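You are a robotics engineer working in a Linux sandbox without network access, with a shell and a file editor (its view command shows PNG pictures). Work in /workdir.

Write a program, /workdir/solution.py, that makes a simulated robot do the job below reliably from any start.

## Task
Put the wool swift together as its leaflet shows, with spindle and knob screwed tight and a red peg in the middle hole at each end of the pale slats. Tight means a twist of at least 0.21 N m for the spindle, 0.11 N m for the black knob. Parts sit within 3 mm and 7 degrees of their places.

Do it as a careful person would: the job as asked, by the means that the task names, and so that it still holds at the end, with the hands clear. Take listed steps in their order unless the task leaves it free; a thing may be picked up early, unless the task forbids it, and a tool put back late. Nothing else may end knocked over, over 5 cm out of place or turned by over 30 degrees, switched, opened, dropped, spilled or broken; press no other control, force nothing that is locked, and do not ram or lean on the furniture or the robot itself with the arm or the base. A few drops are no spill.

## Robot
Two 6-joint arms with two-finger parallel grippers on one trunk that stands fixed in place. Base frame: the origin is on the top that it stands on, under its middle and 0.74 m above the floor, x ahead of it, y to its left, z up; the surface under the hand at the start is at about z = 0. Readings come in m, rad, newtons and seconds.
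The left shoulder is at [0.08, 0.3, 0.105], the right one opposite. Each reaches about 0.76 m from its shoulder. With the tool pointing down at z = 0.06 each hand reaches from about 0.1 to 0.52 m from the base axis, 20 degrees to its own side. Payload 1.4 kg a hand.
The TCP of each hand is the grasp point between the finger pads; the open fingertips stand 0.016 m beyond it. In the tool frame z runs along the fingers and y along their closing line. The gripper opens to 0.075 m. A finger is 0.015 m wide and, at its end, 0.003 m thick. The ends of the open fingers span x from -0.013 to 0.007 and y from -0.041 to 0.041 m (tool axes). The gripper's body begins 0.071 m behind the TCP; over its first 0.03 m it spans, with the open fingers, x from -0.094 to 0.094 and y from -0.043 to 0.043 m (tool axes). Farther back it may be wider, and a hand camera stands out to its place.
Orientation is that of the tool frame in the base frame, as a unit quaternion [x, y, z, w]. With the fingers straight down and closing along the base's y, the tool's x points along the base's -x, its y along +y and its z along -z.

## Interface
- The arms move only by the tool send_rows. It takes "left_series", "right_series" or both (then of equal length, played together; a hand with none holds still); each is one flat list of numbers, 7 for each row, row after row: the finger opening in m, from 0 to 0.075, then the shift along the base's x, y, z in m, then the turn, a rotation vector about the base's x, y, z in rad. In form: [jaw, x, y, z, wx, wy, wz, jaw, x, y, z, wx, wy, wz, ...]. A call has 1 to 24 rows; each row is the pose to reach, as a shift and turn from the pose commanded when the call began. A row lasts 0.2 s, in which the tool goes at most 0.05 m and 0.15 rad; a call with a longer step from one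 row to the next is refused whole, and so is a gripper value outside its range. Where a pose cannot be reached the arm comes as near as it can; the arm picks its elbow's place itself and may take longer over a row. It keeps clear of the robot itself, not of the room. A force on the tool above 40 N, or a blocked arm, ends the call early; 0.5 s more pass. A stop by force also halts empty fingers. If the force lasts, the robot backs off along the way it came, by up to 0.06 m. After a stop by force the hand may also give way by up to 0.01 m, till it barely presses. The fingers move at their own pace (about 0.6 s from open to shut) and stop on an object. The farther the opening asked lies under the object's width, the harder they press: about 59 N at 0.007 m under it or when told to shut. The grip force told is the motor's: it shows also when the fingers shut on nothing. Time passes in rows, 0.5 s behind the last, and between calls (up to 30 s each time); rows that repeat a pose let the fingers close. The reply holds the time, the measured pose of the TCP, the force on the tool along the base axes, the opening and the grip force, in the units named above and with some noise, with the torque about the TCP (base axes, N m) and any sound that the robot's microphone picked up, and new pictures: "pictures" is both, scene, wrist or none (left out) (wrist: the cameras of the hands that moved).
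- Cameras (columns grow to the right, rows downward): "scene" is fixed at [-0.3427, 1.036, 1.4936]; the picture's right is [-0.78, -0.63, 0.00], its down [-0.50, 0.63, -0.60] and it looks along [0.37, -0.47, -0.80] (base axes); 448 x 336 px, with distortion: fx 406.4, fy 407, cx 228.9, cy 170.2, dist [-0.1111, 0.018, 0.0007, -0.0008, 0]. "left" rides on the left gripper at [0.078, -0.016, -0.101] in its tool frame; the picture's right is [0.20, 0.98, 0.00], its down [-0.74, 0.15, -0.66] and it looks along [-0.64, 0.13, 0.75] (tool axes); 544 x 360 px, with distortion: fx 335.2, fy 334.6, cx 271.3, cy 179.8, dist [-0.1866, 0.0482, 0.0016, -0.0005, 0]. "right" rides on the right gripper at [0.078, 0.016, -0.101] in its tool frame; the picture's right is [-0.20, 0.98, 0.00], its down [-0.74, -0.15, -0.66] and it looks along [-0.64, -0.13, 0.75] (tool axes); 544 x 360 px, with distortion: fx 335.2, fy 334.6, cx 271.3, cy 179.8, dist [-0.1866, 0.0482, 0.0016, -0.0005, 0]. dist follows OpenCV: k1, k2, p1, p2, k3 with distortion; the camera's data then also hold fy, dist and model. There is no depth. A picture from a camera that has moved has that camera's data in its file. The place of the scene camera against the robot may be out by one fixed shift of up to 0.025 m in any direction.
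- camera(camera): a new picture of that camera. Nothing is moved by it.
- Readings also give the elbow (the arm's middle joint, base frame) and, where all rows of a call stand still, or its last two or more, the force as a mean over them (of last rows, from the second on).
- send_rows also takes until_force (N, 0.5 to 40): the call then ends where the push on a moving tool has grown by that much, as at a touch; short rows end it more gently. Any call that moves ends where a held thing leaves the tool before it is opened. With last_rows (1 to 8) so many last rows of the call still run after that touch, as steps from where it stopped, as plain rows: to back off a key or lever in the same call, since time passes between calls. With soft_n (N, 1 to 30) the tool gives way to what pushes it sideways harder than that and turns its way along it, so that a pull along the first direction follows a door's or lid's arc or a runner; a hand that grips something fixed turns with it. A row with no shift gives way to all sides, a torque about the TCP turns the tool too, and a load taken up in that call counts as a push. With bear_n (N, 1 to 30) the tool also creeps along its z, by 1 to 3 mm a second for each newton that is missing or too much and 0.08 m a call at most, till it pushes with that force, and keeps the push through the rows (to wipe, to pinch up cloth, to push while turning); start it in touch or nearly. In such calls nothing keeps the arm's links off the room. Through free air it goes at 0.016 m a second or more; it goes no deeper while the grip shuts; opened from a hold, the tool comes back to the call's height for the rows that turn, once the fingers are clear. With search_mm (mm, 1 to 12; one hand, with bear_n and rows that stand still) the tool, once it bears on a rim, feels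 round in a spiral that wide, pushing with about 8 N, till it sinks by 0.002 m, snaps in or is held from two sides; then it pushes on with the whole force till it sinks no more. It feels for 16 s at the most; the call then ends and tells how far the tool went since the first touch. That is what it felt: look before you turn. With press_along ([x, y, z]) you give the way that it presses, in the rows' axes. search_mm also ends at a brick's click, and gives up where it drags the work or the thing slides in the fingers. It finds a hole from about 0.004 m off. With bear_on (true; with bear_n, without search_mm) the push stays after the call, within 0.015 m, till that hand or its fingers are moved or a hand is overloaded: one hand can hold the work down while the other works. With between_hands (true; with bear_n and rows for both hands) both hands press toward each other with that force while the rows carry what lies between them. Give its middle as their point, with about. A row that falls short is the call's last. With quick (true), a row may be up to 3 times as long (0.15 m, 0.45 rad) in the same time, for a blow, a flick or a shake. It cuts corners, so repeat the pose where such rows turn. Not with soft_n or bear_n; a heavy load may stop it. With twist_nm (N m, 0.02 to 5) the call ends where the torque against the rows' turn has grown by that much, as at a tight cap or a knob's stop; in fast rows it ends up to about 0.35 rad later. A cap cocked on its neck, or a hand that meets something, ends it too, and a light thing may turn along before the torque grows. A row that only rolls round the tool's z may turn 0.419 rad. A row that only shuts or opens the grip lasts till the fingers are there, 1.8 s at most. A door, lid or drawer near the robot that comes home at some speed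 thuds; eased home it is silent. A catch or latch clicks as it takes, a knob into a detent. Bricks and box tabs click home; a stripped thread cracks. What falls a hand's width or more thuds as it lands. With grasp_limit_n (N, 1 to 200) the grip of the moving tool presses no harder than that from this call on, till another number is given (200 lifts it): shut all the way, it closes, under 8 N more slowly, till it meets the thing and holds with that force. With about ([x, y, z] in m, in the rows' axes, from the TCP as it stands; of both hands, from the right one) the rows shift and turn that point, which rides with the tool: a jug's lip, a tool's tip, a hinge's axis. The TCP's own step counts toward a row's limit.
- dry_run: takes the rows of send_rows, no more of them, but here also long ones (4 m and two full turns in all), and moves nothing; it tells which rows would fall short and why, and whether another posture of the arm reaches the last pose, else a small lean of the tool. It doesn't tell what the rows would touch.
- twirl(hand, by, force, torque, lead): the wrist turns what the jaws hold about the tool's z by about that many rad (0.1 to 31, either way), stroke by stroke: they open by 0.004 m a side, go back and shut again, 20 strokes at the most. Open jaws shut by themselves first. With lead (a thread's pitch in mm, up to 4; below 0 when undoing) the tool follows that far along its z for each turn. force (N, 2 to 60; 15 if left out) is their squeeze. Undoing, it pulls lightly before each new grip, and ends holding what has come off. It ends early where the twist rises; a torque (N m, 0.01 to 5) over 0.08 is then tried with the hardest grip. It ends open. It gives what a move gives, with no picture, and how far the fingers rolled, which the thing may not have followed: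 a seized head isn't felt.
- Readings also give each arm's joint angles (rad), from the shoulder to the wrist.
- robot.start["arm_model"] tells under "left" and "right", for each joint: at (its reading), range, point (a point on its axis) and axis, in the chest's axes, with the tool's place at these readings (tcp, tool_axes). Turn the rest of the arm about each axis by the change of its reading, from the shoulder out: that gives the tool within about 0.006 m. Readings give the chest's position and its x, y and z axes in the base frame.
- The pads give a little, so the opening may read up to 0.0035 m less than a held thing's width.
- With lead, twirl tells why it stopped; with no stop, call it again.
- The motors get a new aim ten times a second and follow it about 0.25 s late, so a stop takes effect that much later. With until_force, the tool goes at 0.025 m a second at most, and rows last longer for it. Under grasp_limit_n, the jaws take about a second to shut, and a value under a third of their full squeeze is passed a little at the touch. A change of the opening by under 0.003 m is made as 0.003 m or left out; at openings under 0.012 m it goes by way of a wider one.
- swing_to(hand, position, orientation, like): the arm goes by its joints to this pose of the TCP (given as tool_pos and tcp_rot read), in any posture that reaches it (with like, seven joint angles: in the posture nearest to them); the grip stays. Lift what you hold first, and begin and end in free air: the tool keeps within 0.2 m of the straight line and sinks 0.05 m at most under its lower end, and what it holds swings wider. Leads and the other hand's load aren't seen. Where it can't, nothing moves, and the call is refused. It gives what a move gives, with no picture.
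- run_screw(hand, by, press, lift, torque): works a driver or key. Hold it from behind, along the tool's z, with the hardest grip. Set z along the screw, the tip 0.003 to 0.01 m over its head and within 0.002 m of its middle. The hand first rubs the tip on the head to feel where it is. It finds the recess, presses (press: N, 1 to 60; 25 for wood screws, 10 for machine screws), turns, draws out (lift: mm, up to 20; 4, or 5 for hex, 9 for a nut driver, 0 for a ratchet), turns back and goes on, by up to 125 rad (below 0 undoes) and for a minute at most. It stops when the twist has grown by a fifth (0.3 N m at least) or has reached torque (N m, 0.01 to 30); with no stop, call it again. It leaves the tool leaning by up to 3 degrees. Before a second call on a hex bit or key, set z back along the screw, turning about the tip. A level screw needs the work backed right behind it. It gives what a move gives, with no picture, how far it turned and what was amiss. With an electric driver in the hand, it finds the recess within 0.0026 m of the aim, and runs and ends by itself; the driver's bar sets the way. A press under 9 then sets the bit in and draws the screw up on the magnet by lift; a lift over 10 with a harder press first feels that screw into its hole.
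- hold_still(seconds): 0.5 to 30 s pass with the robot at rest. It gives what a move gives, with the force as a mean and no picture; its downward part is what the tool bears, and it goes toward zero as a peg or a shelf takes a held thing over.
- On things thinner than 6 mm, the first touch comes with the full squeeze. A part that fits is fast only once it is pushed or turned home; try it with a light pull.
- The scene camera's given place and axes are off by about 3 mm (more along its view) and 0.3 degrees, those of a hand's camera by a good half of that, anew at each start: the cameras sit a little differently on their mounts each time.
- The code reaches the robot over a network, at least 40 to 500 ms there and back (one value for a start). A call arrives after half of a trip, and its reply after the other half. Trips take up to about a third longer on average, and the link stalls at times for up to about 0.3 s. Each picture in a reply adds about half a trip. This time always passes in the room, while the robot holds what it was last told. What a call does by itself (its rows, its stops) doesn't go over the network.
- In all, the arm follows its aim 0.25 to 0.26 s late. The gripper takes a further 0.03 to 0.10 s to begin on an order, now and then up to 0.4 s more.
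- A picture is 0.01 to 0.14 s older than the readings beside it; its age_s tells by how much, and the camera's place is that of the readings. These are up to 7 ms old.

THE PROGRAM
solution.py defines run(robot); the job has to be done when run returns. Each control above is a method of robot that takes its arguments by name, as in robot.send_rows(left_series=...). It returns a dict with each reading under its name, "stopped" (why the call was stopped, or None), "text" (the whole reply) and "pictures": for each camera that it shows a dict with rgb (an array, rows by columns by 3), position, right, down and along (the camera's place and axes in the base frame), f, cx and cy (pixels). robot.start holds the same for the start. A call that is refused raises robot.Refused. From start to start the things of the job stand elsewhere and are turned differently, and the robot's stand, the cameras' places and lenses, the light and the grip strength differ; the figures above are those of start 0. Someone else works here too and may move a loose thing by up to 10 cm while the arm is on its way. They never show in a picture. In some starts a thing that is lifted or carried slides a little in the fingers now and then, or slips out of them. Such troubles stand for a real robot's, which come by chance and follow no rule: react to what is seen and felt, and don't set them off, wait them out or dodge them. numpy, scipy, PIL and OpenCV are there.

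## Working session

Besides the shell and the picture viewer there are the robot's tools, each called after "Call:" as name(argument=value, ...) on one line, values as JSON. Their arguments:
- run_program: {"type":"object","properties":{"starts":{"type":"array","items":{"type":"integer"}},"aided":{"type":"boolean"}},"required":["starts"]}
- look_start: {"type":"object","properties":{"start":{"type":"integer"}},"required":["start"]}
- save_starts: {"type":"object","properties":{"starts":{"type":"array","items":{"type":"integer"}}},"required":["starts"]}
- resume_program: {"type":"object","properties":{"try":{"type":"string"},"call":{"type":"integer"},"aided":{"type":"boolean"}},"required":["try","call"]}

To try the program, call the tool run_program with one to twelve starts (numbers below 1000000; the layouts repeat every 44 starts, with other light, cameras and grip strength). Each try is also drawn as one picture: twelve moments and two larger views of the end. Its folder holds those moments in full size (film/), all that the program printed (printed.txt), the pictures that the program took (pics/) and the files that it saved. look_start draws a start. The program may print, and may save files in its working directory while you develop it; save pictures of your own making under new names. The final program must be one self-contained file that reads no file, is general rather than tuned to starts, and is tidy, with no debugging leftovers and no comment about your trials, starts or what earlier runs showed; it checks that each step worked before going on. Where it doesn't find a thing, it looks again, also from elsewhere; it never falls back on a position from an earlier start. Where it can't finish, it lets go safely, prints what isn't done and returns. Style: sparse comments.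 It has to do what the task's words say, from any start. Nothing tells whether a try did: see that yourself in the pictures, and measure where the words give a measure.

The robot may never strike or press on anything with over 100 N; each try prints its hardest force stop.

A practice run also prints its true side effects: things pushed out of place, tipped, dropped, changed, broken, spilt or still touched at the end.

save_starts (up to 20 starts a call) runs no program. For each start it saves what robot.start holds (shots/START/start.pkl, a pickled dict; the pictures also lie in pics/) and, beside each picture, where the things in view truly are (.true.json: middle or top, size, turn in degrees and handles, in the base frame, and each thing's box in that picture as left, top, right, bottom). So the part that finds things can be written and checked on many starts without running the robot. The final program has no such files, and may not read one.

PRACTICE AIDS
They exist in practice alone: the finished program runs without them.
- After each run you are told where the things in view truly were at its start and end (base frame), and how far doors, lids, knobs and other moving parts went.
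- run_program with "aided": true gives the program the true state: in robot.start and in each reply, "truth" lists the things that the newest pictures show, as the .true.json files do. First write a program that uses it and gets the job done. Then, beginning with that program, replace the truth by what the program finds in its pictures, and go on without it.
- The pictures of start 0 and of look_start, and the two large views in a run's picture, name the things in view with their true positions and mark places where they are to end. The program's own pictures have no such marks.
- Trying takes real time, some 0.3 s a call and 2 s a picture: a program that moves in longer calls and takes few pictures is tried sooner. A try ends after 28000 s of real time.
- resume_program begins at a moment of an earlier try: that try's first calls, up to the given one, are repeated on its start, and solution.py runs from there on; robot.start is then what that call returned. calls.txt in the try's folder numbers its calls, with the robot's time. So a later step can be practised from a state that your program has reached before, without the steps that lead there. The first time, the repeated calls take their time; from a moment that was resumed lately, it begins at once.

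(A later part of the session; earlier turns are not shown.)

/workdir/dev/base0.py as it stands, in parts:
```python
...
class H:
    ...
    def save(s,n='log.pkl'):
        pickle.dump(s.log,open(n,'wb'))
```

Call:
resume_program(try="041_start148", call=112)

```text
start 148: the program ran to its end; ended at 219 s after 3 calls; force stops 1, the hardest at 46 N; side effects: swift spindle is still touched; picture: runs/042_start148/film.png
truly, at the start (base frame, m): threaded base slat middle [0.286, 0.235, 0.009], turned -147.0 degrees; dark cross slat middle [0.348, 0.395, 0.009], turned -178.0 degrees; pale swift slat middle [0.274, 0.458, 0.009], turned -180.0 degrees; pale swift slat middle [0.381, 0.572, 0.009], turned 165.0 degrees; red peg middle [0.34, -0.087, 0.065], turned 62.0 degrees; red peg middle [0.391, -0.114, 0.065], turned 62.0 degrees; red peg middle [0.312, -0.14, 0.065], turned 62.0 degrees; red peg middle [0.363, -0.167, 0.065], turned 62.0 degrees; bearing disc middle [0.155, 0.05, 0.005], turned -71.0 degrees; bearing disc middle [0.483, -0.177, 0.005], turned -29.0 degrees; spindle middle [0.223, -0.092, 0.016], turned 155.0 degrees; black knob middle [0.231, -0.27, 0.014], turned -65.0 degrees; orange cotton reel middle [0.328, -0.37, 0.023], turned 90.0 degrees; turned column middle [0.413, -0.47, 0.04], turned 90.0 degrees; green cotton reel middle [0.318, -0.445, 0.023], turned 90.0 degrees; yellow cotton reel middle [0.238, -0.375, 0.023], turned 90.0 degrees
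truly, at the end (base frame, m): 
time_s: 218.5
left_tool_pos: [0.1519, 0.5657, 0.2715]
left_tcp_rot: [-0.528, 0.81, 0.155, 0.202]
left_wrist_force: [0.8, -0.5, -0.1]
left_wrist_torque: [-0.02, 0.0, 0.01]
left_finger_gap: 0.0546
left_grasp_force: 0.0
left_joint angles: [-1.223, -0.122, 0.0, 1.367, 1.382, 1.576, -0.07]
left_elbow: [0.0563, 0.289, 0.3669]
right_tool_pos: [0.0796, -0.0698, 0.0531]
right_tcp_rot: [-0.171, 0.821, 0.253, 0.483]
right_wrist_force: [2.3, -2.0, 1.5]
right_wrist_torque: [-0.18, 0.36, 0.16]
right_finger_gap: 0.0083
right_grasp_force: 52.6
right_joint angles: [2.087, -0.457, 0.0, 2.735, 0.494, 2.69, 1.442]
right_elbow: [0.1079, -0.3842, 0.3421]
right joints allow a turn about the tool's z of: [0.524, -1.047]
chest position: [0.0, 0.0003, 0.1051]
chest axes: [[1.0, 0.0, 0.0], [0.0, 1.0, 0.0], [0.0, 0.0, 1.0]]
stops so far: 1, the hardest at 46 N
stopped in row 16 (right hand): the force on the tool passed its limit at 46 N (the readings are from after the stop); the commanded pose is now the measured one
taken
```

```bash
cd /workdir && cp bak/final12.py solution.py && cmp solution.py bak/final12.py && echo restored && ls -t runs | head -3 && d=$(ls -t runs | head -1) && ls runs/$d runs/$d/pics runs/$d/film | head -60
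```

```text
restored
042_start148
041_start121
041_start116
runs/042_start148:
calls.txt
film
film.png
pics
printed.txt
solution.py

runs/042_start148/film:
00_0s.png
01_16s.png
02_27s.png
03_67s.png
04_82s.png
05_96s.png
06_116s.png
07_131s.png
08_146s.png
09_165s.png
10_213s.png
11_219s.png

runs/042_start148/pics:
135_scene.json
135_scene.png
136_right.json
136_right.png
137_left.json
137_left.png
```

```bash
cd /workdir && python3 - <<'E'
from PIL import Image
W=Image.new('RGB',(1792,1032))
W.paste(Image.open('runs/042_start148/pics/135_scene.png').convert('RGB').resize((896,672),Image.BICUBIC),(0,0))
W.paste(Image.open('runs/042_start148/film/10_213s.png').convert('RGB').resize((896,672),Image.BICUBIC),(896,0))
W.paste(Image.open('runs/042_start148/pics/136_right.png').convert('RGB'),(0,672))
W.paste(Image.open('runs/041_start148/pics/132_right.png').convert('RGB'),(896,672))
W.save('tmp/stop148b.png')
E
cat runs/042_start148/pics/136_right.json; grep -n "^class \|^def \|    def " solution.py | sed -n 1,220p | tr '\n' ';' | cut -c1-9000
```

```text
{"position": [-0.0374, -0.118, 0.0299], "right": [-0.4177, 0.8041, 0.4229], "down": [-0.0306, -0.4777, 0.878], "along": [0.9081, 0.3539, 0.2241], "f": 335.2, "cx": 271.3, "cy": 179.8, "fy": 334.6, "dist": [-0.1866, 0.0482, 0.0016, -0.0005, 0], "model": "radial", "age_s": 0.035}22:class Trouble(Exception):;26:class Blocked(Trouble):;30:class Stopped(Trouble):;36:def turn(v):;40:def rotvec(R):;44:def pose(p=(0, 0, 0), R=np.eye(3)):;50:def flat(x, y, yaw=0.0, z=0.0):;54:def inv(T):;58:def apply(T, P):;62:def twist(v):;66:def untwist(T):;70:def adjoint(T):;77:def raised(T, dz):;81:def displaced(T, before):;85:def about(axis, angles, lead=0.0):;90:def heading(T, axis=0):;94:def wrap(a, period=2 * np.pi):;98:def clockwise(start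, T):;103:def unit(v):;107:def between(a, b):;113:def spread(shift, angle):;131:def foot(side):;135:def frames(side, q):;150:def forward(side, q):;154:def inverse(side, T):;174:def leeway(q):;179:def outreach(q):;184:def jacobian(side, q, point):;191:def downward(yaw, pitch=0.0):;201:class Shape:;204:    def __init__(self, colour, boxes):;225:    def add(self, *columns):;230:    def line(self, a, b, n1, n2, step=3):;234:    def ring(self, x, y, z, r, n1, n2, flags=(1, 1, 0)):;240:    def hole(self, x, y, z, r, up=1):;243:    def prism(self, section, half_width, step=3):;255:    def rolled(self, degrees):;261:    def settled(self, T):;268:    def middle(self, T):;271:    def placed(self, T=np.eye(4)):;274:    def outline(self, eye):;293:class Rack(Shape):;296:    def __init__(self, holder, pin, holes):;302:    def outline(self, eye):;311:def clearance(points, boxes, radii=0.0, limit=9.0):;328:def slat(colour, length, notch_up, bore, holes=()):;345:def turned(colour, profile, barrels, steel=0, faceted=99):;362:def fingers(gap):;376:def hand_solids(gap):;413:def lying(height, middle, slope=0.0):;447:def ramp(x, zero, one):;451:def hidden(solids, P, slack=0.0):;461:def lookup(image, u, mode=cv2.INTER_LINEAR):;466:class View:;469:    def __init__(self, picture):;478:    def pixels(self, P):;486:    def rays(self, u):;491:    def shows(self, P, margin=3):;495:    def develop(self, camera, solids, usual=None):;527:    def colour(self, name):;533:    def edginess(self, u, directions):;538:    def nearest_edges(self, u, n, reach):;552:class Sighting:;555:    def __init__(self, view, shape, T, solids):;559:    def place(self, T):;568:    def project(self, T):;578:    def scatter(self, cov):;582:    def directions(self):;585:    def search(self, cov, rng):;605:    def slid(self, reach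):;613:    def fit(self, cov, offset):;644:def grade(fit):;648:def match(view, shape, T, cov, solids, rng, start=None):;655:    def best(offsets, fits=()):;667:class Filter:;670:    def __init__(self):;673:    def enter(self, node, cov):;678:    def relative(self, node, to):;685:    def covariance(self, node, to):;689:    def update(self, node, to, found, information):;701:    def mix(self, rows, G, noise=0.0):;709:class Body:;712:    def __init__(self, filter, name, shape=None):;719:    def T(self):;723:    def held(self):;727:    def lost(self):;730:    def gain(self):;735:    def shift(self, step):;738:    def attach(self, parent):;743:    def loosen(self, sd, frame=None):;748:    def reset(self, parent, local, sd):;753:    def root(self):;757:class Arm:;767:    def __init__(self, filter, name, start):;780:    def angles(self, reply):;787:    def read(self, reply):;797:    def terms(self, q):;801:    def bend(self, q):;804:    def shift(self, step):;810:    def solve(self, T):;813:    def leeway(self, q):;816:    def limbs(self, posture):;820:    def solids(self):;826:    def gain(self):;842:class World(Filter):;845:    def __init__(self, start):;862:    def read(self, reply):;867:    def moment(self):;870:    def recall(self, reply, plays):;875:    def other(self, arm):;878:    def bodies(self):;882:    def boxes(self, but=()):;885:    def tidy(self, body=None, reach=0.025):;893:    def reinterpret(self, body, other_way):;901:    def hiders(self, view, but=None):;906:    def develop(self, arm, picture):;913:    def situate(self, view):;919:    def gauge(self, view):;928:    def jostle(self):;937:    def fit(self, view, body, offset=None):;948:    def spot(self, view, body):;950:        def loosen(share):;969:    def observe(self, view, but=()):;992:    def reconcile(self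, seen, sweeps):;994:        def wealth(view):;1007:    def distrust(self, view, seen):;1031:def stencil(points, yaw):;1042:def guesses(world, shape, rest, views, height=0.0):;1069:def propped(world, shape, T):;1080:def merit(fit):;1088:def vet(world, shape, options, views, first=None, level=True):;1090:    def fit(view, T, sd):;1110:def candidates(world, shapes, rest, height, views, near, reach):;1127:def find(world, bodies, views, near=None, reach=9.0, fallen=False):;1148:def sort_twins(a, b, found):;1150:    def score(body, at):;1158:def overturned(world, view, body):;1168:def find_fitted(world, body, places, views):;1178:def refind(world, body, views):;1188:def respin(world, body, view):;1207:def survey_clutter(world, views):;1227:def single_out_pegs(world):;1235:def find_all(world, views):;1259:def hand_balls(side, gap):;1268:def lowest(T, balls):;1273:def passing(points):;1280:def rest_posture(arm):;1284:class Space:;1292:    def __init__(self, world, arm, but=(), extra=(), parked=False):;1301:    def adding(self, body, T):;1306:    def distance(self, P, boxes, radii=0.0, limit=0.07):;1313:    def room(self, q, balls, others=True, floor=0.0, limit=0.035):;1317:        def at(i, points):;1330:    def detours(self, ends, balls, scatter, rng, n=600):;1347:    def route(self, goal, balls, rng):;1353:        def free(q):;1358:        def snag(a, b):;1365:        def height(q):;1398:def vantages(world, arm, point, distance, but=()):;1425:def grasps(shape):;1427:    def at(x, z, pitch, depth, width, cost, roll=0):;1455:def grasps_of(body):;1464:def spins(shape, T):;1474:def rate(space, body, T, lift):;1504:def ratings(world, body, T, lift=LIFT, gone=(), ghost=()):;1509:def holds(world, body, picks, places):;1517:def cheapest(found):;1521:def stroke(space, grip):;1551:def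 leaflet_order(world):;1553:    def seat(anchor, x, z, yaw, depth, aim, play):;1568:def laid_out(world, site):;1576:def seatings(world, body, T, seat, gone=(), ghost=()):;1584:def distance_map(space, z):;1591:def spokes(sites, yaw, length):;1597:def in_the_way(world, sites, margin=0.042):;1606:def skeleton(sites):;1612:def off_feet(sites):;1617:def rough_costs(world, sites):;1631:def appraise(world, site, limit):;1656:def choose_site(world):;1681:def takings(world, body):;1689:def free_spots(world, shape, release, maps, rated):;1705:def stopover(world, body, site, height=0.0):;1744:def push(space, body, way):;1766:def raking(world, body):;1779:def open_seats(world, shape):;1785:def clearing(world, body):;1793:def way_clear(world):;1803:def handle(world, grips, moves):;1821:class Driver:;1828:    def __init__(self, robot, world):;1835:    def call(self, name, **options):;1843:    def look(self, arm):;1847:    def aims(self, arm, postures, push=0.0):;1858:    def send(self, aims, **options):;1880:    def strides(side, a, b):;1886:    def relax(self, arm):;1891:    def follow(self, paths, touching=False, push=0.0, **options):;1912:    def paced(self, sides, corners, speed=1.0):;1921:    def swing(self, goals):;1926:    def balls(self, arm):;1933:    def posture(self, arm, T):;1939:    def travel(self, arm, goal):;1944:    def straight(self, arm, T, step):;1950:    def line(self, arm, T, step=0.012, **options):;1953:    def jaws(self, arm, opening):;1960:def lookout(arm, way, azimuth):;1965:class Scout:;1968:    def __init__(self, robot):;1972:    def look(self, arm):;1987:    def survey(self):;2016:    def park(self, arm):;2020:    def watch(self, arm, point, distance=0.26, but=(), unlike=()):;2032:    def inspect(self, point, distance, but=(), unlike=()):;2043:    def locate(self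, body):;2055:        def search(spot, distance, unlike, near, reach):;2079:class Fitter(Scout):;2082:    def grip(self, body, hold):;2104:    def check_grasp(self, arm, body, tool):;2117:    def gripping(arm):;
```

View /workdir/tmp/stop148b.png

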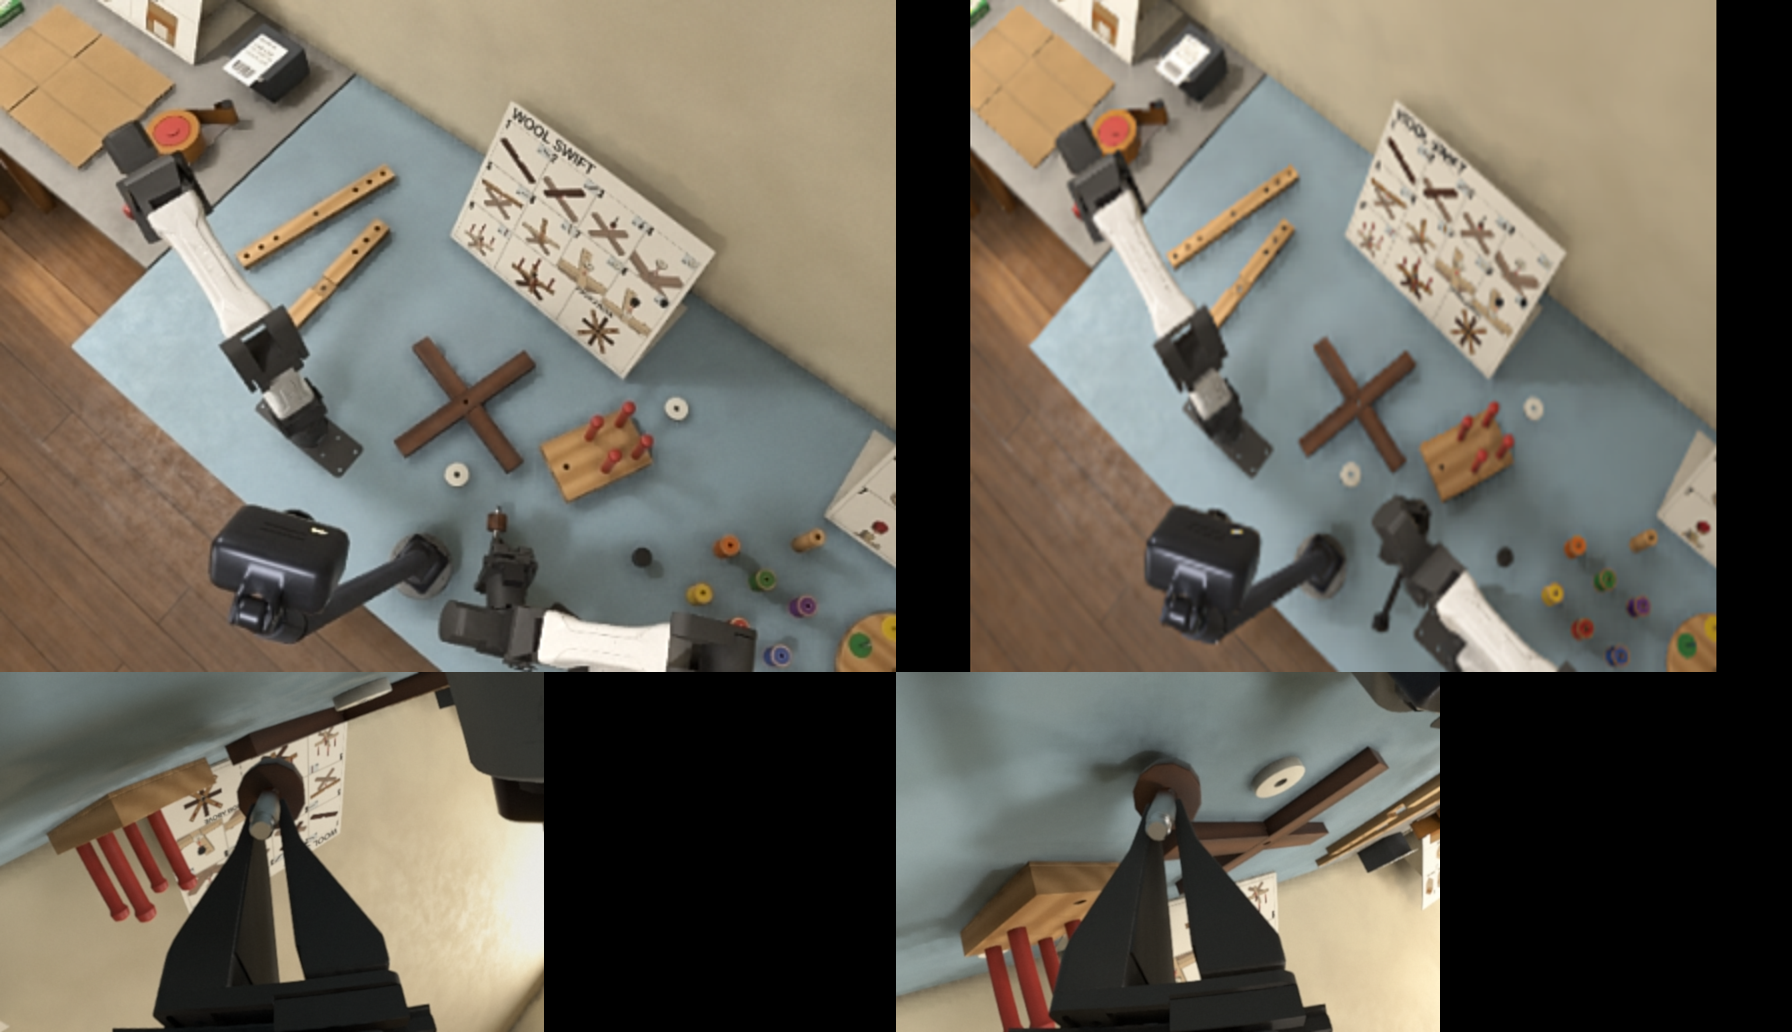

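```bash
cd /workdir && sed -n 376,412p solution.py; sed -n 1255,1397p solution.py
```

```text
def hand_solids(gap):
    """What the gripper hides from its own camera."""
    tip = [(7, 0, 17), (-5, 0, 17), (7, 3.7, 17)]
    neck = [(7, 8.4, -11), (-31, 0, -11), (7, 0, -11), (-31, 5, -11)]
    root = [(7, 24.5, -50), (7, 25, -70), (7, 0, -70), (-65, 0, -62), (-65, 15, -62), (-65, 0, -70)]
    lumps = [(np.array(lump) * MM + Y * gap / 2) * (1, s, 1)
             for s in (-1, 1) for lump in (tip + neck, neck + root)]
    lumps.append(np.array(list(itertools.product((-90, 8), (-65, 65), (-61, -90)))) * MM)
    return np.array([np.resize(np.unique(ConvexHull(lump).equations.round(6), axis=0), (14, 4))
                     for lump in lumps])


BASE = slat("dark", 280, True, 8.3)
CROSS = slat("dark", 280, False, 10)
LOWER = slat("pale", 340, True, 11, (90, 122, 154))
UPPER = slat("pale", 340, False, 11, (90, 122, 154))
SPINDLE = turned("dark", [(0, 0), (2.8, 0), (3.8, 1.2), (3.8, 15), (14.7, 15), (15.7, 16), (15.7, 40), (14.7, 41),
                          (5, 41), (5, 77), (3.9, 78), (3.9, 86.8), (2.8, 88), (0, 88)],
                 [(4, 0, 15), (16, 15, 41), (5, 41, 78), (4, 78, 88)], steel=6, faceted=14)
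DISC = turned("white", [(0, 0), (20, 0), (20, 9), (0, 9)], [(20, 0, 9)])
DISC.hole(0, 0, 9, 5.5)
DISC.hole(0, 0, 0, 5.5, -1)
KNOB = turned("black", [(0, 0), (11, 0), (11, 12.3), (15.7, 12.3), (15.7, 26), (14, 28), (0, 28)],
              [(11, 0, 12.3), (15.7, 12.3, 26.5)], faceted=13)
KNOB.hole(0, 0, 0, 4.2, -1)
PEG = turned("red", [(0, 0), (3.3, 0), (4.9, 2.5), (4.9, 16), (8.4, 16), (8.4, 94.5), (10.8, 99.5), (9.7, 106.3),
                     (6.5, 109), (0, 110)], [(5, 0, 16), (8.4, 16, 109), (10.5, 99, 106)])
BLOCK = Shape("pale", [(0, 0, 13, 80, 52, 13, 0)]).prism([(-80, 0), (80, 0), (80, 26), (-80, 26)], 52)
BLOCK_PEGS = [flat(x * MM, y * MM, 0, 10 * MM) for x in (1.5, 58.5) for y in (-30, 30)]
BLOCK_SPINDLE = flat(-56 * MM, 0, 0, 11 * MM)
FULL_BLOCK = Rack(BLOCK, PEG, BLOCK_PEGS)
LEAFLET = Shape("white", [(70, 0, 148.5, 70, 210, 148.5, 0)])
for ends, outward in (([(0, -210, 0), (0, 210, 0)], -Z), ([(0, -210, 297), (0, 210, 297)], Z),
                      ([(0, -210, 0), (0, -210, 297)], -Y), ([(0, 210, 0), (0, 210, 297)], Y)):
    LEAFLET.line(*np.array(ends, float), -X, unit(X + 0.2 * outward), 8)


REACH = np.array([0.4, 0.4, 0.35, 0.25, 0.2, 0.17])


@functools.lru_cache
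def hand_balls(side, gap):
    balls = [(x, s * (gap / MM / 2 + r), z, r + max(-z, 0) / 20) for s in (-1, 1)
             for z, r, back, n in FINGER for x in np.linspace(back, 6.5 - r, n)]
    balls += [(x, y, -80, 22) for x in (-77, -54, -31, -9) for y in (-30, 0, 30)]
    balls += [(-50, 0, -115, 42), (-44, 0, -165, 38), (80, -16 * side, -108, 23), (50, -12 * side, -114, 18),
              (18, -6 * side, -117, 20)]
    return np.array(balls) * MM


def lowest(T, balls):
    """The height of the lowest of some balls, for many poses."""
    return (T[:, 2, :3] @ balls[:, :3].T + T[:, 2, 3:] - balls[:, 3]).min(1)


def passing(points):
    """How near the straight way between each two points comes to the origin."""
    start, way = points[:, None], points - points[:, None]
    share = np.clip(-(start * way).sum(2) / ((way * way).sum(2) + 1e-12), 0, 1)
    return norm(start + share[..., None] * way, axis=2)


def rest_posture(arm):
    return np.array([70 * DEG * arm.side, -0.1, -0.2, -0.25, 0, 0])


class Space:
    """The obstacles for one arm, with the other as it stands or as it will be parked."""

    # The robot refuses to take its arms nearer to each other than about this.
    GUARD = 0.045
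    # The leaflet leans on the wall and so tells where it is; while it has not been seen, the arms keep short.
    BEHIND_LEAFLET, SHORT = 0.195, 0.64

    def __init__(self, world, arm, but=(), extra=(), parked=False):
        self.arm, self.clutter, other = arm, world.clutter, world.other(arm)
        self.boxes = world.boxes(but) + STAND.placed() + list(extra)
        limbs = other.limbs(rest_posture(other) if parked else other.posture)
        self.boxes += HAND_CAMERA.placed(limbs[-1][1])
        limbs += [(HAND, raised(other.T, -0.04))] * bool(other.load and not parked)
        self.neighbour = [box for shape, T in limbs for box in shape.placed(T)]
        self.wall = world.leaflet.T[0, 3] + self.BEHIND_LEAFLET if world.leaflet.known else self.SHORT

    def adding(self, body, T):
        fuller = copy.copy(self)
        fuller.boxes = self.boxes + body.shape.placed(T)
        return fuller

    def distance(self, P, boxes, radii=0.0, limit=0.07):
        d = self.wall - P[..., 0]
        if self.clutter is not None:
            cell = np.moveaxis((P - TABLE[0, 0] - Z * CELL) / (2 * CELL), -1, 0)
            d = np.minimum(d, ndimage.map_coordinates(self.clutter, cell, order=1, mode="nearest"))
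        return np.minimum(d - radii, clearance(P, boxes, radii, limit))

    def room(self, q, balls, others=True, floor=0.0, limit=0.035):
        """The least distance to an obstacle in each posture, for the arm and the balls at its tool."""
        F = self.arm.stand @ frames(self.arm.side, q)

        def at(i, points):
            return points @ F[:, i, :3, :3].transpose(0, 2, 1) + F[:, i, None, :3, 3]

        hand = at(6, balls[:, :3])
        links = np.hstack([at(2, np.outer([0, -0.06, -0.12], Z)), at(3, np.outer(np.arange(5) * -0.05, X))])
        P, radii = np.hstack([hand, links]), np.r_[balls[:, 3], np.full(8, 0.048)]
        d = np.minimum(self.distance(P, self.boxes, radii, limit), P[..., 2] - floor - radii)
        if others:
            d = np.minimum(d, clearance(P, self.neighbour, radii + self.GUARD * (radii > 0.0105), limit))
        own = clearance((hand - F[:, 2, None, :3, 3]) @ F[:, 2, :3, :3], UPPER_ARM.placed(), balls[:, 3], limit)
        feet = clearance(hand, GUARDED.placed(), balls[:, 3], limit)
        return np.hstack([d, own, feet]).min(1)

    def detours(self, ends, balls, scatter, rng, n=600):
        """Postures round about the way between two; they keep a load level and mostly low."""
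        arm, t = self.arm, np.clip(rng.uniform(-0.08, 1.08, (n, 1)), 0, 1)
        tools = arm.stand @ forward(arm.side, ends)
        via = ends[0] + t * (ends[1] - ends[0]) + rng.normal(0, scatter, (n, 6)) * rng.uniform(0, 1, (n, 1))
        T = arm.stand @ forward(arm.side, via)
        via += rng.uniform(0, 1, (n, 1)) * rng.uniform((0, -0.7, -0.4, 0, 0, 0), (0, 0, 0.2, 0.5, 0, 0), (n, 6))
        if arm.load:
            for tool, up in zip(T, unit((1 - t) * tools[0, 2, :3] + t * tools[1, 2, :3])):
                tool[:3, :3] = between(tool[:3, :3] @ up, Z) @ tool[:3, :3]
            floors = rng.choice([0.024, lowest(tools, balls).max() + 0.005, 0.1], n, p=(0.45, 0.4, 0.15))
            T[:, 2, 3] += floors + rng.exponential(0.2 * scatter, n) - lowest(T, balls)
            via = np.where(rng.random((n, 1)) > scatter - 0.15, arm.solve(T), via)
        exits = [T for step in (0.02, 0.04, 0.07) for T in (raised(tools, step), tools @ pose(-Z * step))]
        via = np.vstack([arm.solve(np.vstack(exits)), via])
        return via[(arm.leeway(via) > 0.05) & (outreach(via) > 0.055)]

    def route(self, goal, balls, rng):
        """Postures that lead to the goal in straight joint moves, as wide of things as its ends allow."""
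        arm = self.arm
        ends = np.array([arm.posture, goal])
        tight = self.room(ends, balls) - 0.002

        def free(q):
            away = norm((q[:, None] - ends) * REACH, axis=2)
            return self.room(q, balls) >= np.minimum((tight + 0.25 * np.maximum(away - 0.01, 0)).min(1), margin)

        @functools.cache
        def snag(a, b):
            q = np.linspace(a, b, 3 + int(norm(np.subtract(a, b) * REACH) / 0.008))
            for some in (q[2::5], q):
                stuck = some[~free(some)]
                if len(stuck):
                    return stuck[len(stuck) // 2]

        def height(q):
            T = arm.stand @ forward(arm.side, q) @ arm.load.local
            return (T[..., 2, :3] @ arm.load.shape.balls[:, :3].T + T[..., 2, 3:]).max(-1)

        for margin, scatter in ((0.02, 0.15), (0.02, 0.35), (0.013, 0.3), (0.009, 0.4), (0.006, 0.5)):
            snag.cache_clear()
            if not arm.load and snag(*map(tuple, ends)) is None:
                return list(ends)
            via = self.detours(ends, balls, scatter, rng)
            nodes = np.vstack([ends, via[free(via)][:90]])
            costs = norm((nodes[:, None] - nodes) * REACH, axis=2)
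            if arm.load:
                tops = height(nodes)
                costs *= 0.3 + (tops[:, None] + tops + 4 * height((nodes[:, None] + nodes) / 2)) / 0.3
            costs += 0.05
            for _ in range(400):
                lengths, onward = dijkstra(costs, indices=1, return_predecessors=True)
                if np.isinf(lengths[0]):
                    break
                path = [0]
                while path[-1] != 1:
                    path.append(onward[path[-1]])
                for a, b in zip(path, path[1:]):
                    stuck = snag(tuple(nodes[a]), tuple(nodes[b]))
                    if stuck is not None:
                        costs *= 1 + 0.5 * ramp(passing(((nodes - stuck) * REACH)[:, :4]), 0.06, 0)
                        costs[a, b] = costs[b, a] = np.inf
                        break
                else:
                    return list(nodes[path])
        raise Blocked("there is no free way for the %s arm" % arm.name)
```

```bash
cd /workdir && sed -n 1821,1958p solution.py; sed -n 2079,2200p solution.py
```

```text
class Driver:
    """Sends the arms along paths of true postures, leading each joint by what its friction holds back."""

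    SAG = np.array([0, 6, 2, 0, 0, 0]) * MM
    DRAG = np.array([7, 14, 13, 12, 11, 11]) * MM
    STIFFNESS = np.array([80, 80, 80, 10, 10, 10])

    def __init__(self, robot, world):
        self.robot, self.world = robot, world
        for arm in world.arms:
            arm.jaw, arm.drag = 0.075, self.DRAG.copy()
            arm.doubt = np.tile(np.diag([0.0, 0.003 ** 2]), (6, 1, 1))
            self.relax(arm)

    def call(self, name, **options):
        try:
            reply = getattr(self.robot, name)(**options)
        except self.robot.Refused as refusal:
            raise Trouble("the robot refused a move: %s" % refusal) from None
        self.world.read(reply)
        return reply

    def look(self, arm):
        picture = self.robot.camera(camera=arm.name)["pictures"][arm.name]
        return self.world.develop(arm, picture)

    def aims(self, arm, postures, push=0.0):
        """The commands that take the joints through some postures, and how far each ran since it turned."""
        aims, run, last = [], np.zeros(6), arm.q
        for posture, push in zip(postures, np.broadcast_to(push, len(postures))):
            step = posture - arm.bend(posture - arm.posture + arm.q) - last
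            step *= abs(step) > 0.001
            run, last = step + run * (run * step >= 0), last + step
            bearing = push and push * jacobian(arm.side, last, forward(arm.side, last)[:3, 3])[2] / self.STIFFNESS
            aims.append(np.clip(last - self.SAG + arm.drag * np.sign(run) - bearing, LOW + 0.03, HIGH - 0.03))
        return aims, run

    def send(self, aims, **options):
        """Plays rows of commanded postures, for one arm or both; returns the reply and whether all ran."""
        paths = np.array([[arm.aim, *rows] for arm, rows in aims.items()]).transpose(1, 0, 2)
        rows, pace = [], 0.3 if options.get("quick") else 0.8
        for a, b in zip(paths, paths[1:]):
            n = int(max(self.strides(arm.side, *ends) for arm, *ends in zip(aims, a, b)) * pace) + 1
            rows += list(np.linspace(a, b, n + 1)[1:])
        for first in range(0, len(rows), 24):
            series = {}
            for arm, path in zip(aims, np.array(rows[first:first + 24]).transpose(1, 0, 2)):
                start, arm.aim = forward(arm.side, arm.aim), path[-1]
                series[arm.name + "_series"] = [
                    float(v) for T in forward(arm.side, path)
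                    for v in (arm.jaw, *(T - start)[:3, 3], *rotvec(T[:3, :3] @ start[:3, :3].T))]
            reply = self.call("send_rows", **series, **options)
            if reply["stopped"] or "out of reach" in reply["text"]:
                for arm in aims:
                    self.relax(arm)
                return reply, False
        return reply, True

    @staticmethod
    def strides(side, a, b):
        """How many rows a straight joint move takes at a brisk pace."""
        T = forward(side, np.linspace(a, b, 9))
        turns = norm(rotvec(T[1:, :3, :3] @ T[:-1, :3, :3].transpose(0, 2, 1)), axis=1)
        return 8 * max(norm(np.diff(T[:, :3, 3], axis=0), axis=1).max() / 0.038, turns.max() / 0.115)

    def relax(self, arm):
        """Takes the command to be where the arm rests, when it is not known."""
        arm.aim = arm.q - self.SAG
        arm.doubt[:, 0, 0] += 0.015 ** 2

    def follow(self, paths, touching=False, push=0.0, **options):
        """Moves along rows of postures; in the air it learns from where the joints come to rest."""
        plans = {arm: self.aims(arm, path, push) for arm, path in paths.items()}
        before = {arm: arm.q for arm in paths}
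        reply, done = self.send({arm: aims + aims[-1:] for arm, (aims, _) in plans.items()}, **options)
        if not done:
            raise Stopped(reply["stopped"] or "a pose was out of reach")
        for arm, (aims, run) in plans.items():
            way = np.sign(run) * (abs(run) > 0.009)
            miss = arm.q - (aims[-1] + self.SAG - arm.drag * way)
            if not touching:
                gone = min(norm(arm.q - before[arm]), 1)
                P = arm.doubt + np.diag([0.0007 ** 2 + 0.012 ** 2 * gone, 0.003 ** 2 * gone])
                H = np.c_[abs(way), -way]
                PH = np.einsum("nij,nj->ni", P, H)
                K = PH / ((PH * H).sum(1) + 0.0025 ** 2 + (0.004 * gone) ** 2)[:, None]
                arm.doubt = P - K[:, :, None] * PH[:, None]
                arm.aim = arm.aim + K[:, 0] * miss
                arm.drag = np.clip(arm.drag + K[:, 1] * miss, 0.003, 0.03)
        return reply

    def paced(self, sides, corners, speed=1.0):
        """Rows along straight joint moves, easing in and out of each, for one or more arms at once."""
        rows = []
        for a, b in zip(corners, corners[1:]):
            n = int(max(map(self.strides, sides, a, b)) / speed) + 2
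            pace = np.minimum(np.minimum(np.arange(n) + 1, n - np.arange(n)) / 2, 1)
            rows += [np.add(a, t * np.subtract(b, a)) for t in np.cumsum(pace) / pace.sum()]
        return np.array(rows).transpose(1, 0, 2)

    def swing(self, goals):
        arms = list(goals)
        rows = self.paced([arm.side for arm in arms], [[arm.posture for arm in arms], list(goals.values())])
        self.follow(dict(zip(arms, rows)))

    def balls(self, arm):
        balls = hand_balls(arm.side, arm.gap if arm.load else max(arm.gap, arm.jaw))
        if arm.load:
            held = arm.load.shape.balls
            balls = np.vstack([balls, np.c_[apply(arm.load.local, held[:, :3]), held[:, 3]]])
        return balls

    def posture(self, arm, T):
        q = arm.solve(T)
        if np.min(arm.leeway(q)) < 0:
            raise Trouble("the %s hand cannot reach that far" % arm.name)
        return q

    def travel(self, arm, goal):
        """Goes round the obstacles to a posture."""
        corners = Space(self.world, arm, [arm.load]).route(goal, self.balls(arm), self.world.rng)
        self.follow({arm: self.paced([arm.side], [[q] for q in corners], 0.8 if arm.load else 1)[0]})

    def straight(self, arm, T, step):
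        shift, spin = (T - arm.T)[:3, 3], rotvec(T[:3, :3] @ arm.T[:3, :3].T)
        n = int(max(norm(shift) / step, norm(spin) / step / 4)) + 1
        return self.posture(arm, np.array([pose(arm.T[:3, 3] + shift * t, turn(spin * t) @ arm.T[:3, :3])
                                           for t in np.r_[np.arange(1, n), n - 0.25, n] / n]))

    def line(self, arm, T, step=0.012, **options):
        return self.follow({arm: self.straight(arm, T, step)}, **options)

    def jaws(self, arm, opening):
        arm.jaw = float(np.clip(opening, 0, 0.075))
        self.send({arm: [arm.aim]})


# ---------------------------------------------------------------- looking about
class Fitter(Scout):
    """Picks parts up, puts them down, fits them and screws them in."""

    def grip(self, body, hold):
        """Closes a hand on a part, steering by its own camera."""
        world, driver, arm = self.world, self.driver, hold.arm
        grasp, planned = inv(body.T) @ hold.pick, body.T
        self.park(world.other(arm))
        arm.jaw = hold.gap
        driver.travel(arm, driver.posture(arm, hold.pick @ pose(-Z * BACK)))
        for back in (0.006, 0):
            self.look(arm)
            if body.missed or displaced(body.T, planned):
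                raise Trouble("the %s is not where it was" % body.name)
            if back:
                self.check_grasp(arm, body, body.T @ grasp)
            driver.line(arm, body.T @ grasp @ pose(-Z * back))
        for _ in range(2):
            if (abs(arm.T - body.T @ grasp)[:3, 3] > np.array([1.5, 1.5, 0.7]) * MM).any():
                driver.line(arm, body.T @ grasp)
        arm.hold = hold
        driver.jaws(arm, 0)
        if not self.gripping(arm):
            raise Trouble("the fingers missed the %s" % body.name)

    def check_grasp(self, arm, body, tool):
        """Makes sure from close by that a part lies the way up that was thought, with room for the fingers."""
        world = self.world
        if body.parent is None and (body.shape is KNOB or not len(body.shape.flanks)):
            other_way = overturned(world, self.view, body)
            if other_way is not None:
                world.reinterpret(body, other_way)
                raise Trouble("the %s lies the other way up" % body.name)
        postures = self.driver.straight(arm, tool, 0.01)
        if Space(world, arm, [body]).room(postures, hand_balls(arm.side, arm.jaw), False, -0.01).min() < -0.001:
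            raise Trouble("there is no room for the fingers at the %s" % body.name)

    @staticmethod
    def gripping(arm):
        return abs(arm.gap - arm.hold.grasp.width + 0.001) < 0.004

    def pick(self, body, hold):
        """Grips and lifts a part; the fingers centre it and turn it flat to their pads."""
        arm, lift = hold.arm, clearing(self.world, body)
        self.world.tried.append((body, arm, id(hold.grasp)))
        self.grip(body, hold)
        body.attach(arm)
        R, centre = body.local[:3, :3], apply(inv(body.local), (0, 0, 0.005))
        if len(body.shape.flanks):
            R, centre = between(R[:, 2], unit(R[:, 2] * (1, 0, 1))) @ R, centre * (0, 0, 1)
        else:
            across = 1 + np.argmax(abs(R[1, 1:]))
            R, centre[across] = between(R[:, across], Y * np.sign(R[1, across])) @ R, 0.009 * (across == 2)
        slant = abs(rotvec(R @ body.local[:3, :3].T)[0])
        body.local = pose(apply(body.local, centre) * (1, 0, 1) - R @ centre, R)
        body.loosen(np.r_[0.7 * MM, 0.4 * MM, 0.5 * MM, max(DEG, 0.7 * slant), 2 * DEG, DEG], arm.T @ pose(Z * 0.005))
        arm.load, body.seat, body.handled = body, None, True
        self.driver.line(arm, raised(arm.T, lift))
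        self.check_load(arm)

    def check_load(self, arm):
        """Makes sure that the part is still in the hand, and sees how it lies there."""
        if not self.gripping(arm):
            raise Trouble("the %s has slipped out of the fingers" % arm.load.name)
        arm.load.loosen(SLIDE / 6, arm.T)
        self.look(arm)
        if arm.load.missed:
            arm.load.loosen(SLIDE * 2, arm.T)
            self.look(arm)

    def carry(self, arm, T, height):
        """Takes the held part to some height over a pose; returns that pose, turned as the hold needs it."""
        body = arm.load
        T = min(spins(body.shape, T), key=lambda spin: norm(spin @ inv(body.local) - arm.hold.place))
        self.driver.travel(arm, self.driver.posture(arm, raised(T, height) @ inv(body.local)))
        self.check_load(arm)
        return T

    def put(self, arm, T):
        """Sets the held part down on the table."""
        body, driver = arm.load, self.driver
        T = self.carry(arm, T, LIFT)
        if clearance(apply(T, body.shape.balls[:, :3]), self.world.boxes([body]), body.shape.balls[:, 3]).min() < 0:
            raise Trouble("something lies where the %s should go" % body.name)
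        driver.line(arm, raised(T, 0.005) @ inv(body.local))
        for _ in range(2):
            if (body.T - T)[2, 3] > 0.001:
                driver.line(arm, raised(T, -0.0015) @ inv(body.local), 0.004, touching=True)
        self.let_go(arm)
        body.reset(None, body.shape.settled(pose(body.T[:3, 3], T[:3, :3])), ON_TABLE / 4)
        body.missed = body not in self.back_off(arm)

    def let_go(self, arm):
        self.driver.jaws(arm, arm.hold.parting)
        arm.load = None

    def back_off(self, arm):
        ways = [arm.T @ pose(-Z * BACK * share) for share in (1, 0.75, 0.5, 0.25, 0)]
        self.driver.line(arm, next((T for T in ways if arm.leeway(arm.solve(T)) > 0.04), arm.T))
        return self.look(arm)

    def withdraw(self, arm):
        """Takes a hand, with what it holds, straight out from among things."""
        for _ in range(6):
            if Space(self.world, arm, [arm.load]).room(arm.posture[None], self.driver.balls(arm), False)[0] > 0.008:
                return
            ways = [raised(arm.T, 0.015)] + [arm.T @ pose(-Z * 0.015)] * (not arm.load)
            ways = [T for T in ways if arm.leeway(arm.solve(T)) > 0.03]
            if ways:
                with contextlib.suppress(Stopped):
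                    self.driver.line(arm, ways[-1])

    def drag(self, body, grips, moves):
        """Takes a body through some level moves by one of the parts that ride on it."""
        hold, grip, shifts = handle(self.world, grips, moves)
        self.grip(grip, hold)
        self.driver.follow({hold.arm: self.driver.posture(hold.arm, shifts @ hold.arm.T)}, touching=True)
        body.local = body.local @ inv(body.T) @ moves[-1] @ body.T
        self.let_go(hold.arm)
        self.world.jostle()
        self.back_off(hold.arm)
```

```bash
cd /workdir && cmp solution.py bak/final12.py && cmp solution.py runs/041_start124/solution.py && cmp solution.py runs/040_start94/solution.py && echo "final file = tested file" && python3 -m py_compile solution.py && grep -nE "open\(|pickle|truth|\.load\(" solution.py; grep -h "Trying again" runs/040_*/printed.txt runs/041_*/printed.txt | cut -c1-90 | sort | uniq -c; grep -l "Trying again" runs/040_*/printed.txt runs/041_*/printed.txt | wc -l
```

```text
final file = tested file
      1 Trying again: a pose was out of reach.
      1 Trying again: stopped in row 16 (right hand): the force on the tool passed its limit at 46
      1 Trying again: stopped in row 6 (right hand): the held thing left the tool; the commanded p
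      1 Trying again: stopped in row 8 (left hand): the held thing left the tool; the commanded po
      2 Trying again: the base slat is not where it was put.
      1 Trying again: the cross slat does not go into its place.
      3 Trying again: the knob is not where it was.
      1 Trying again: the lower pale slat is not where it was.
      1 Trying again: the spindle is not where it was.
      1 Trying again: there is no free way for the right arm.
10
```

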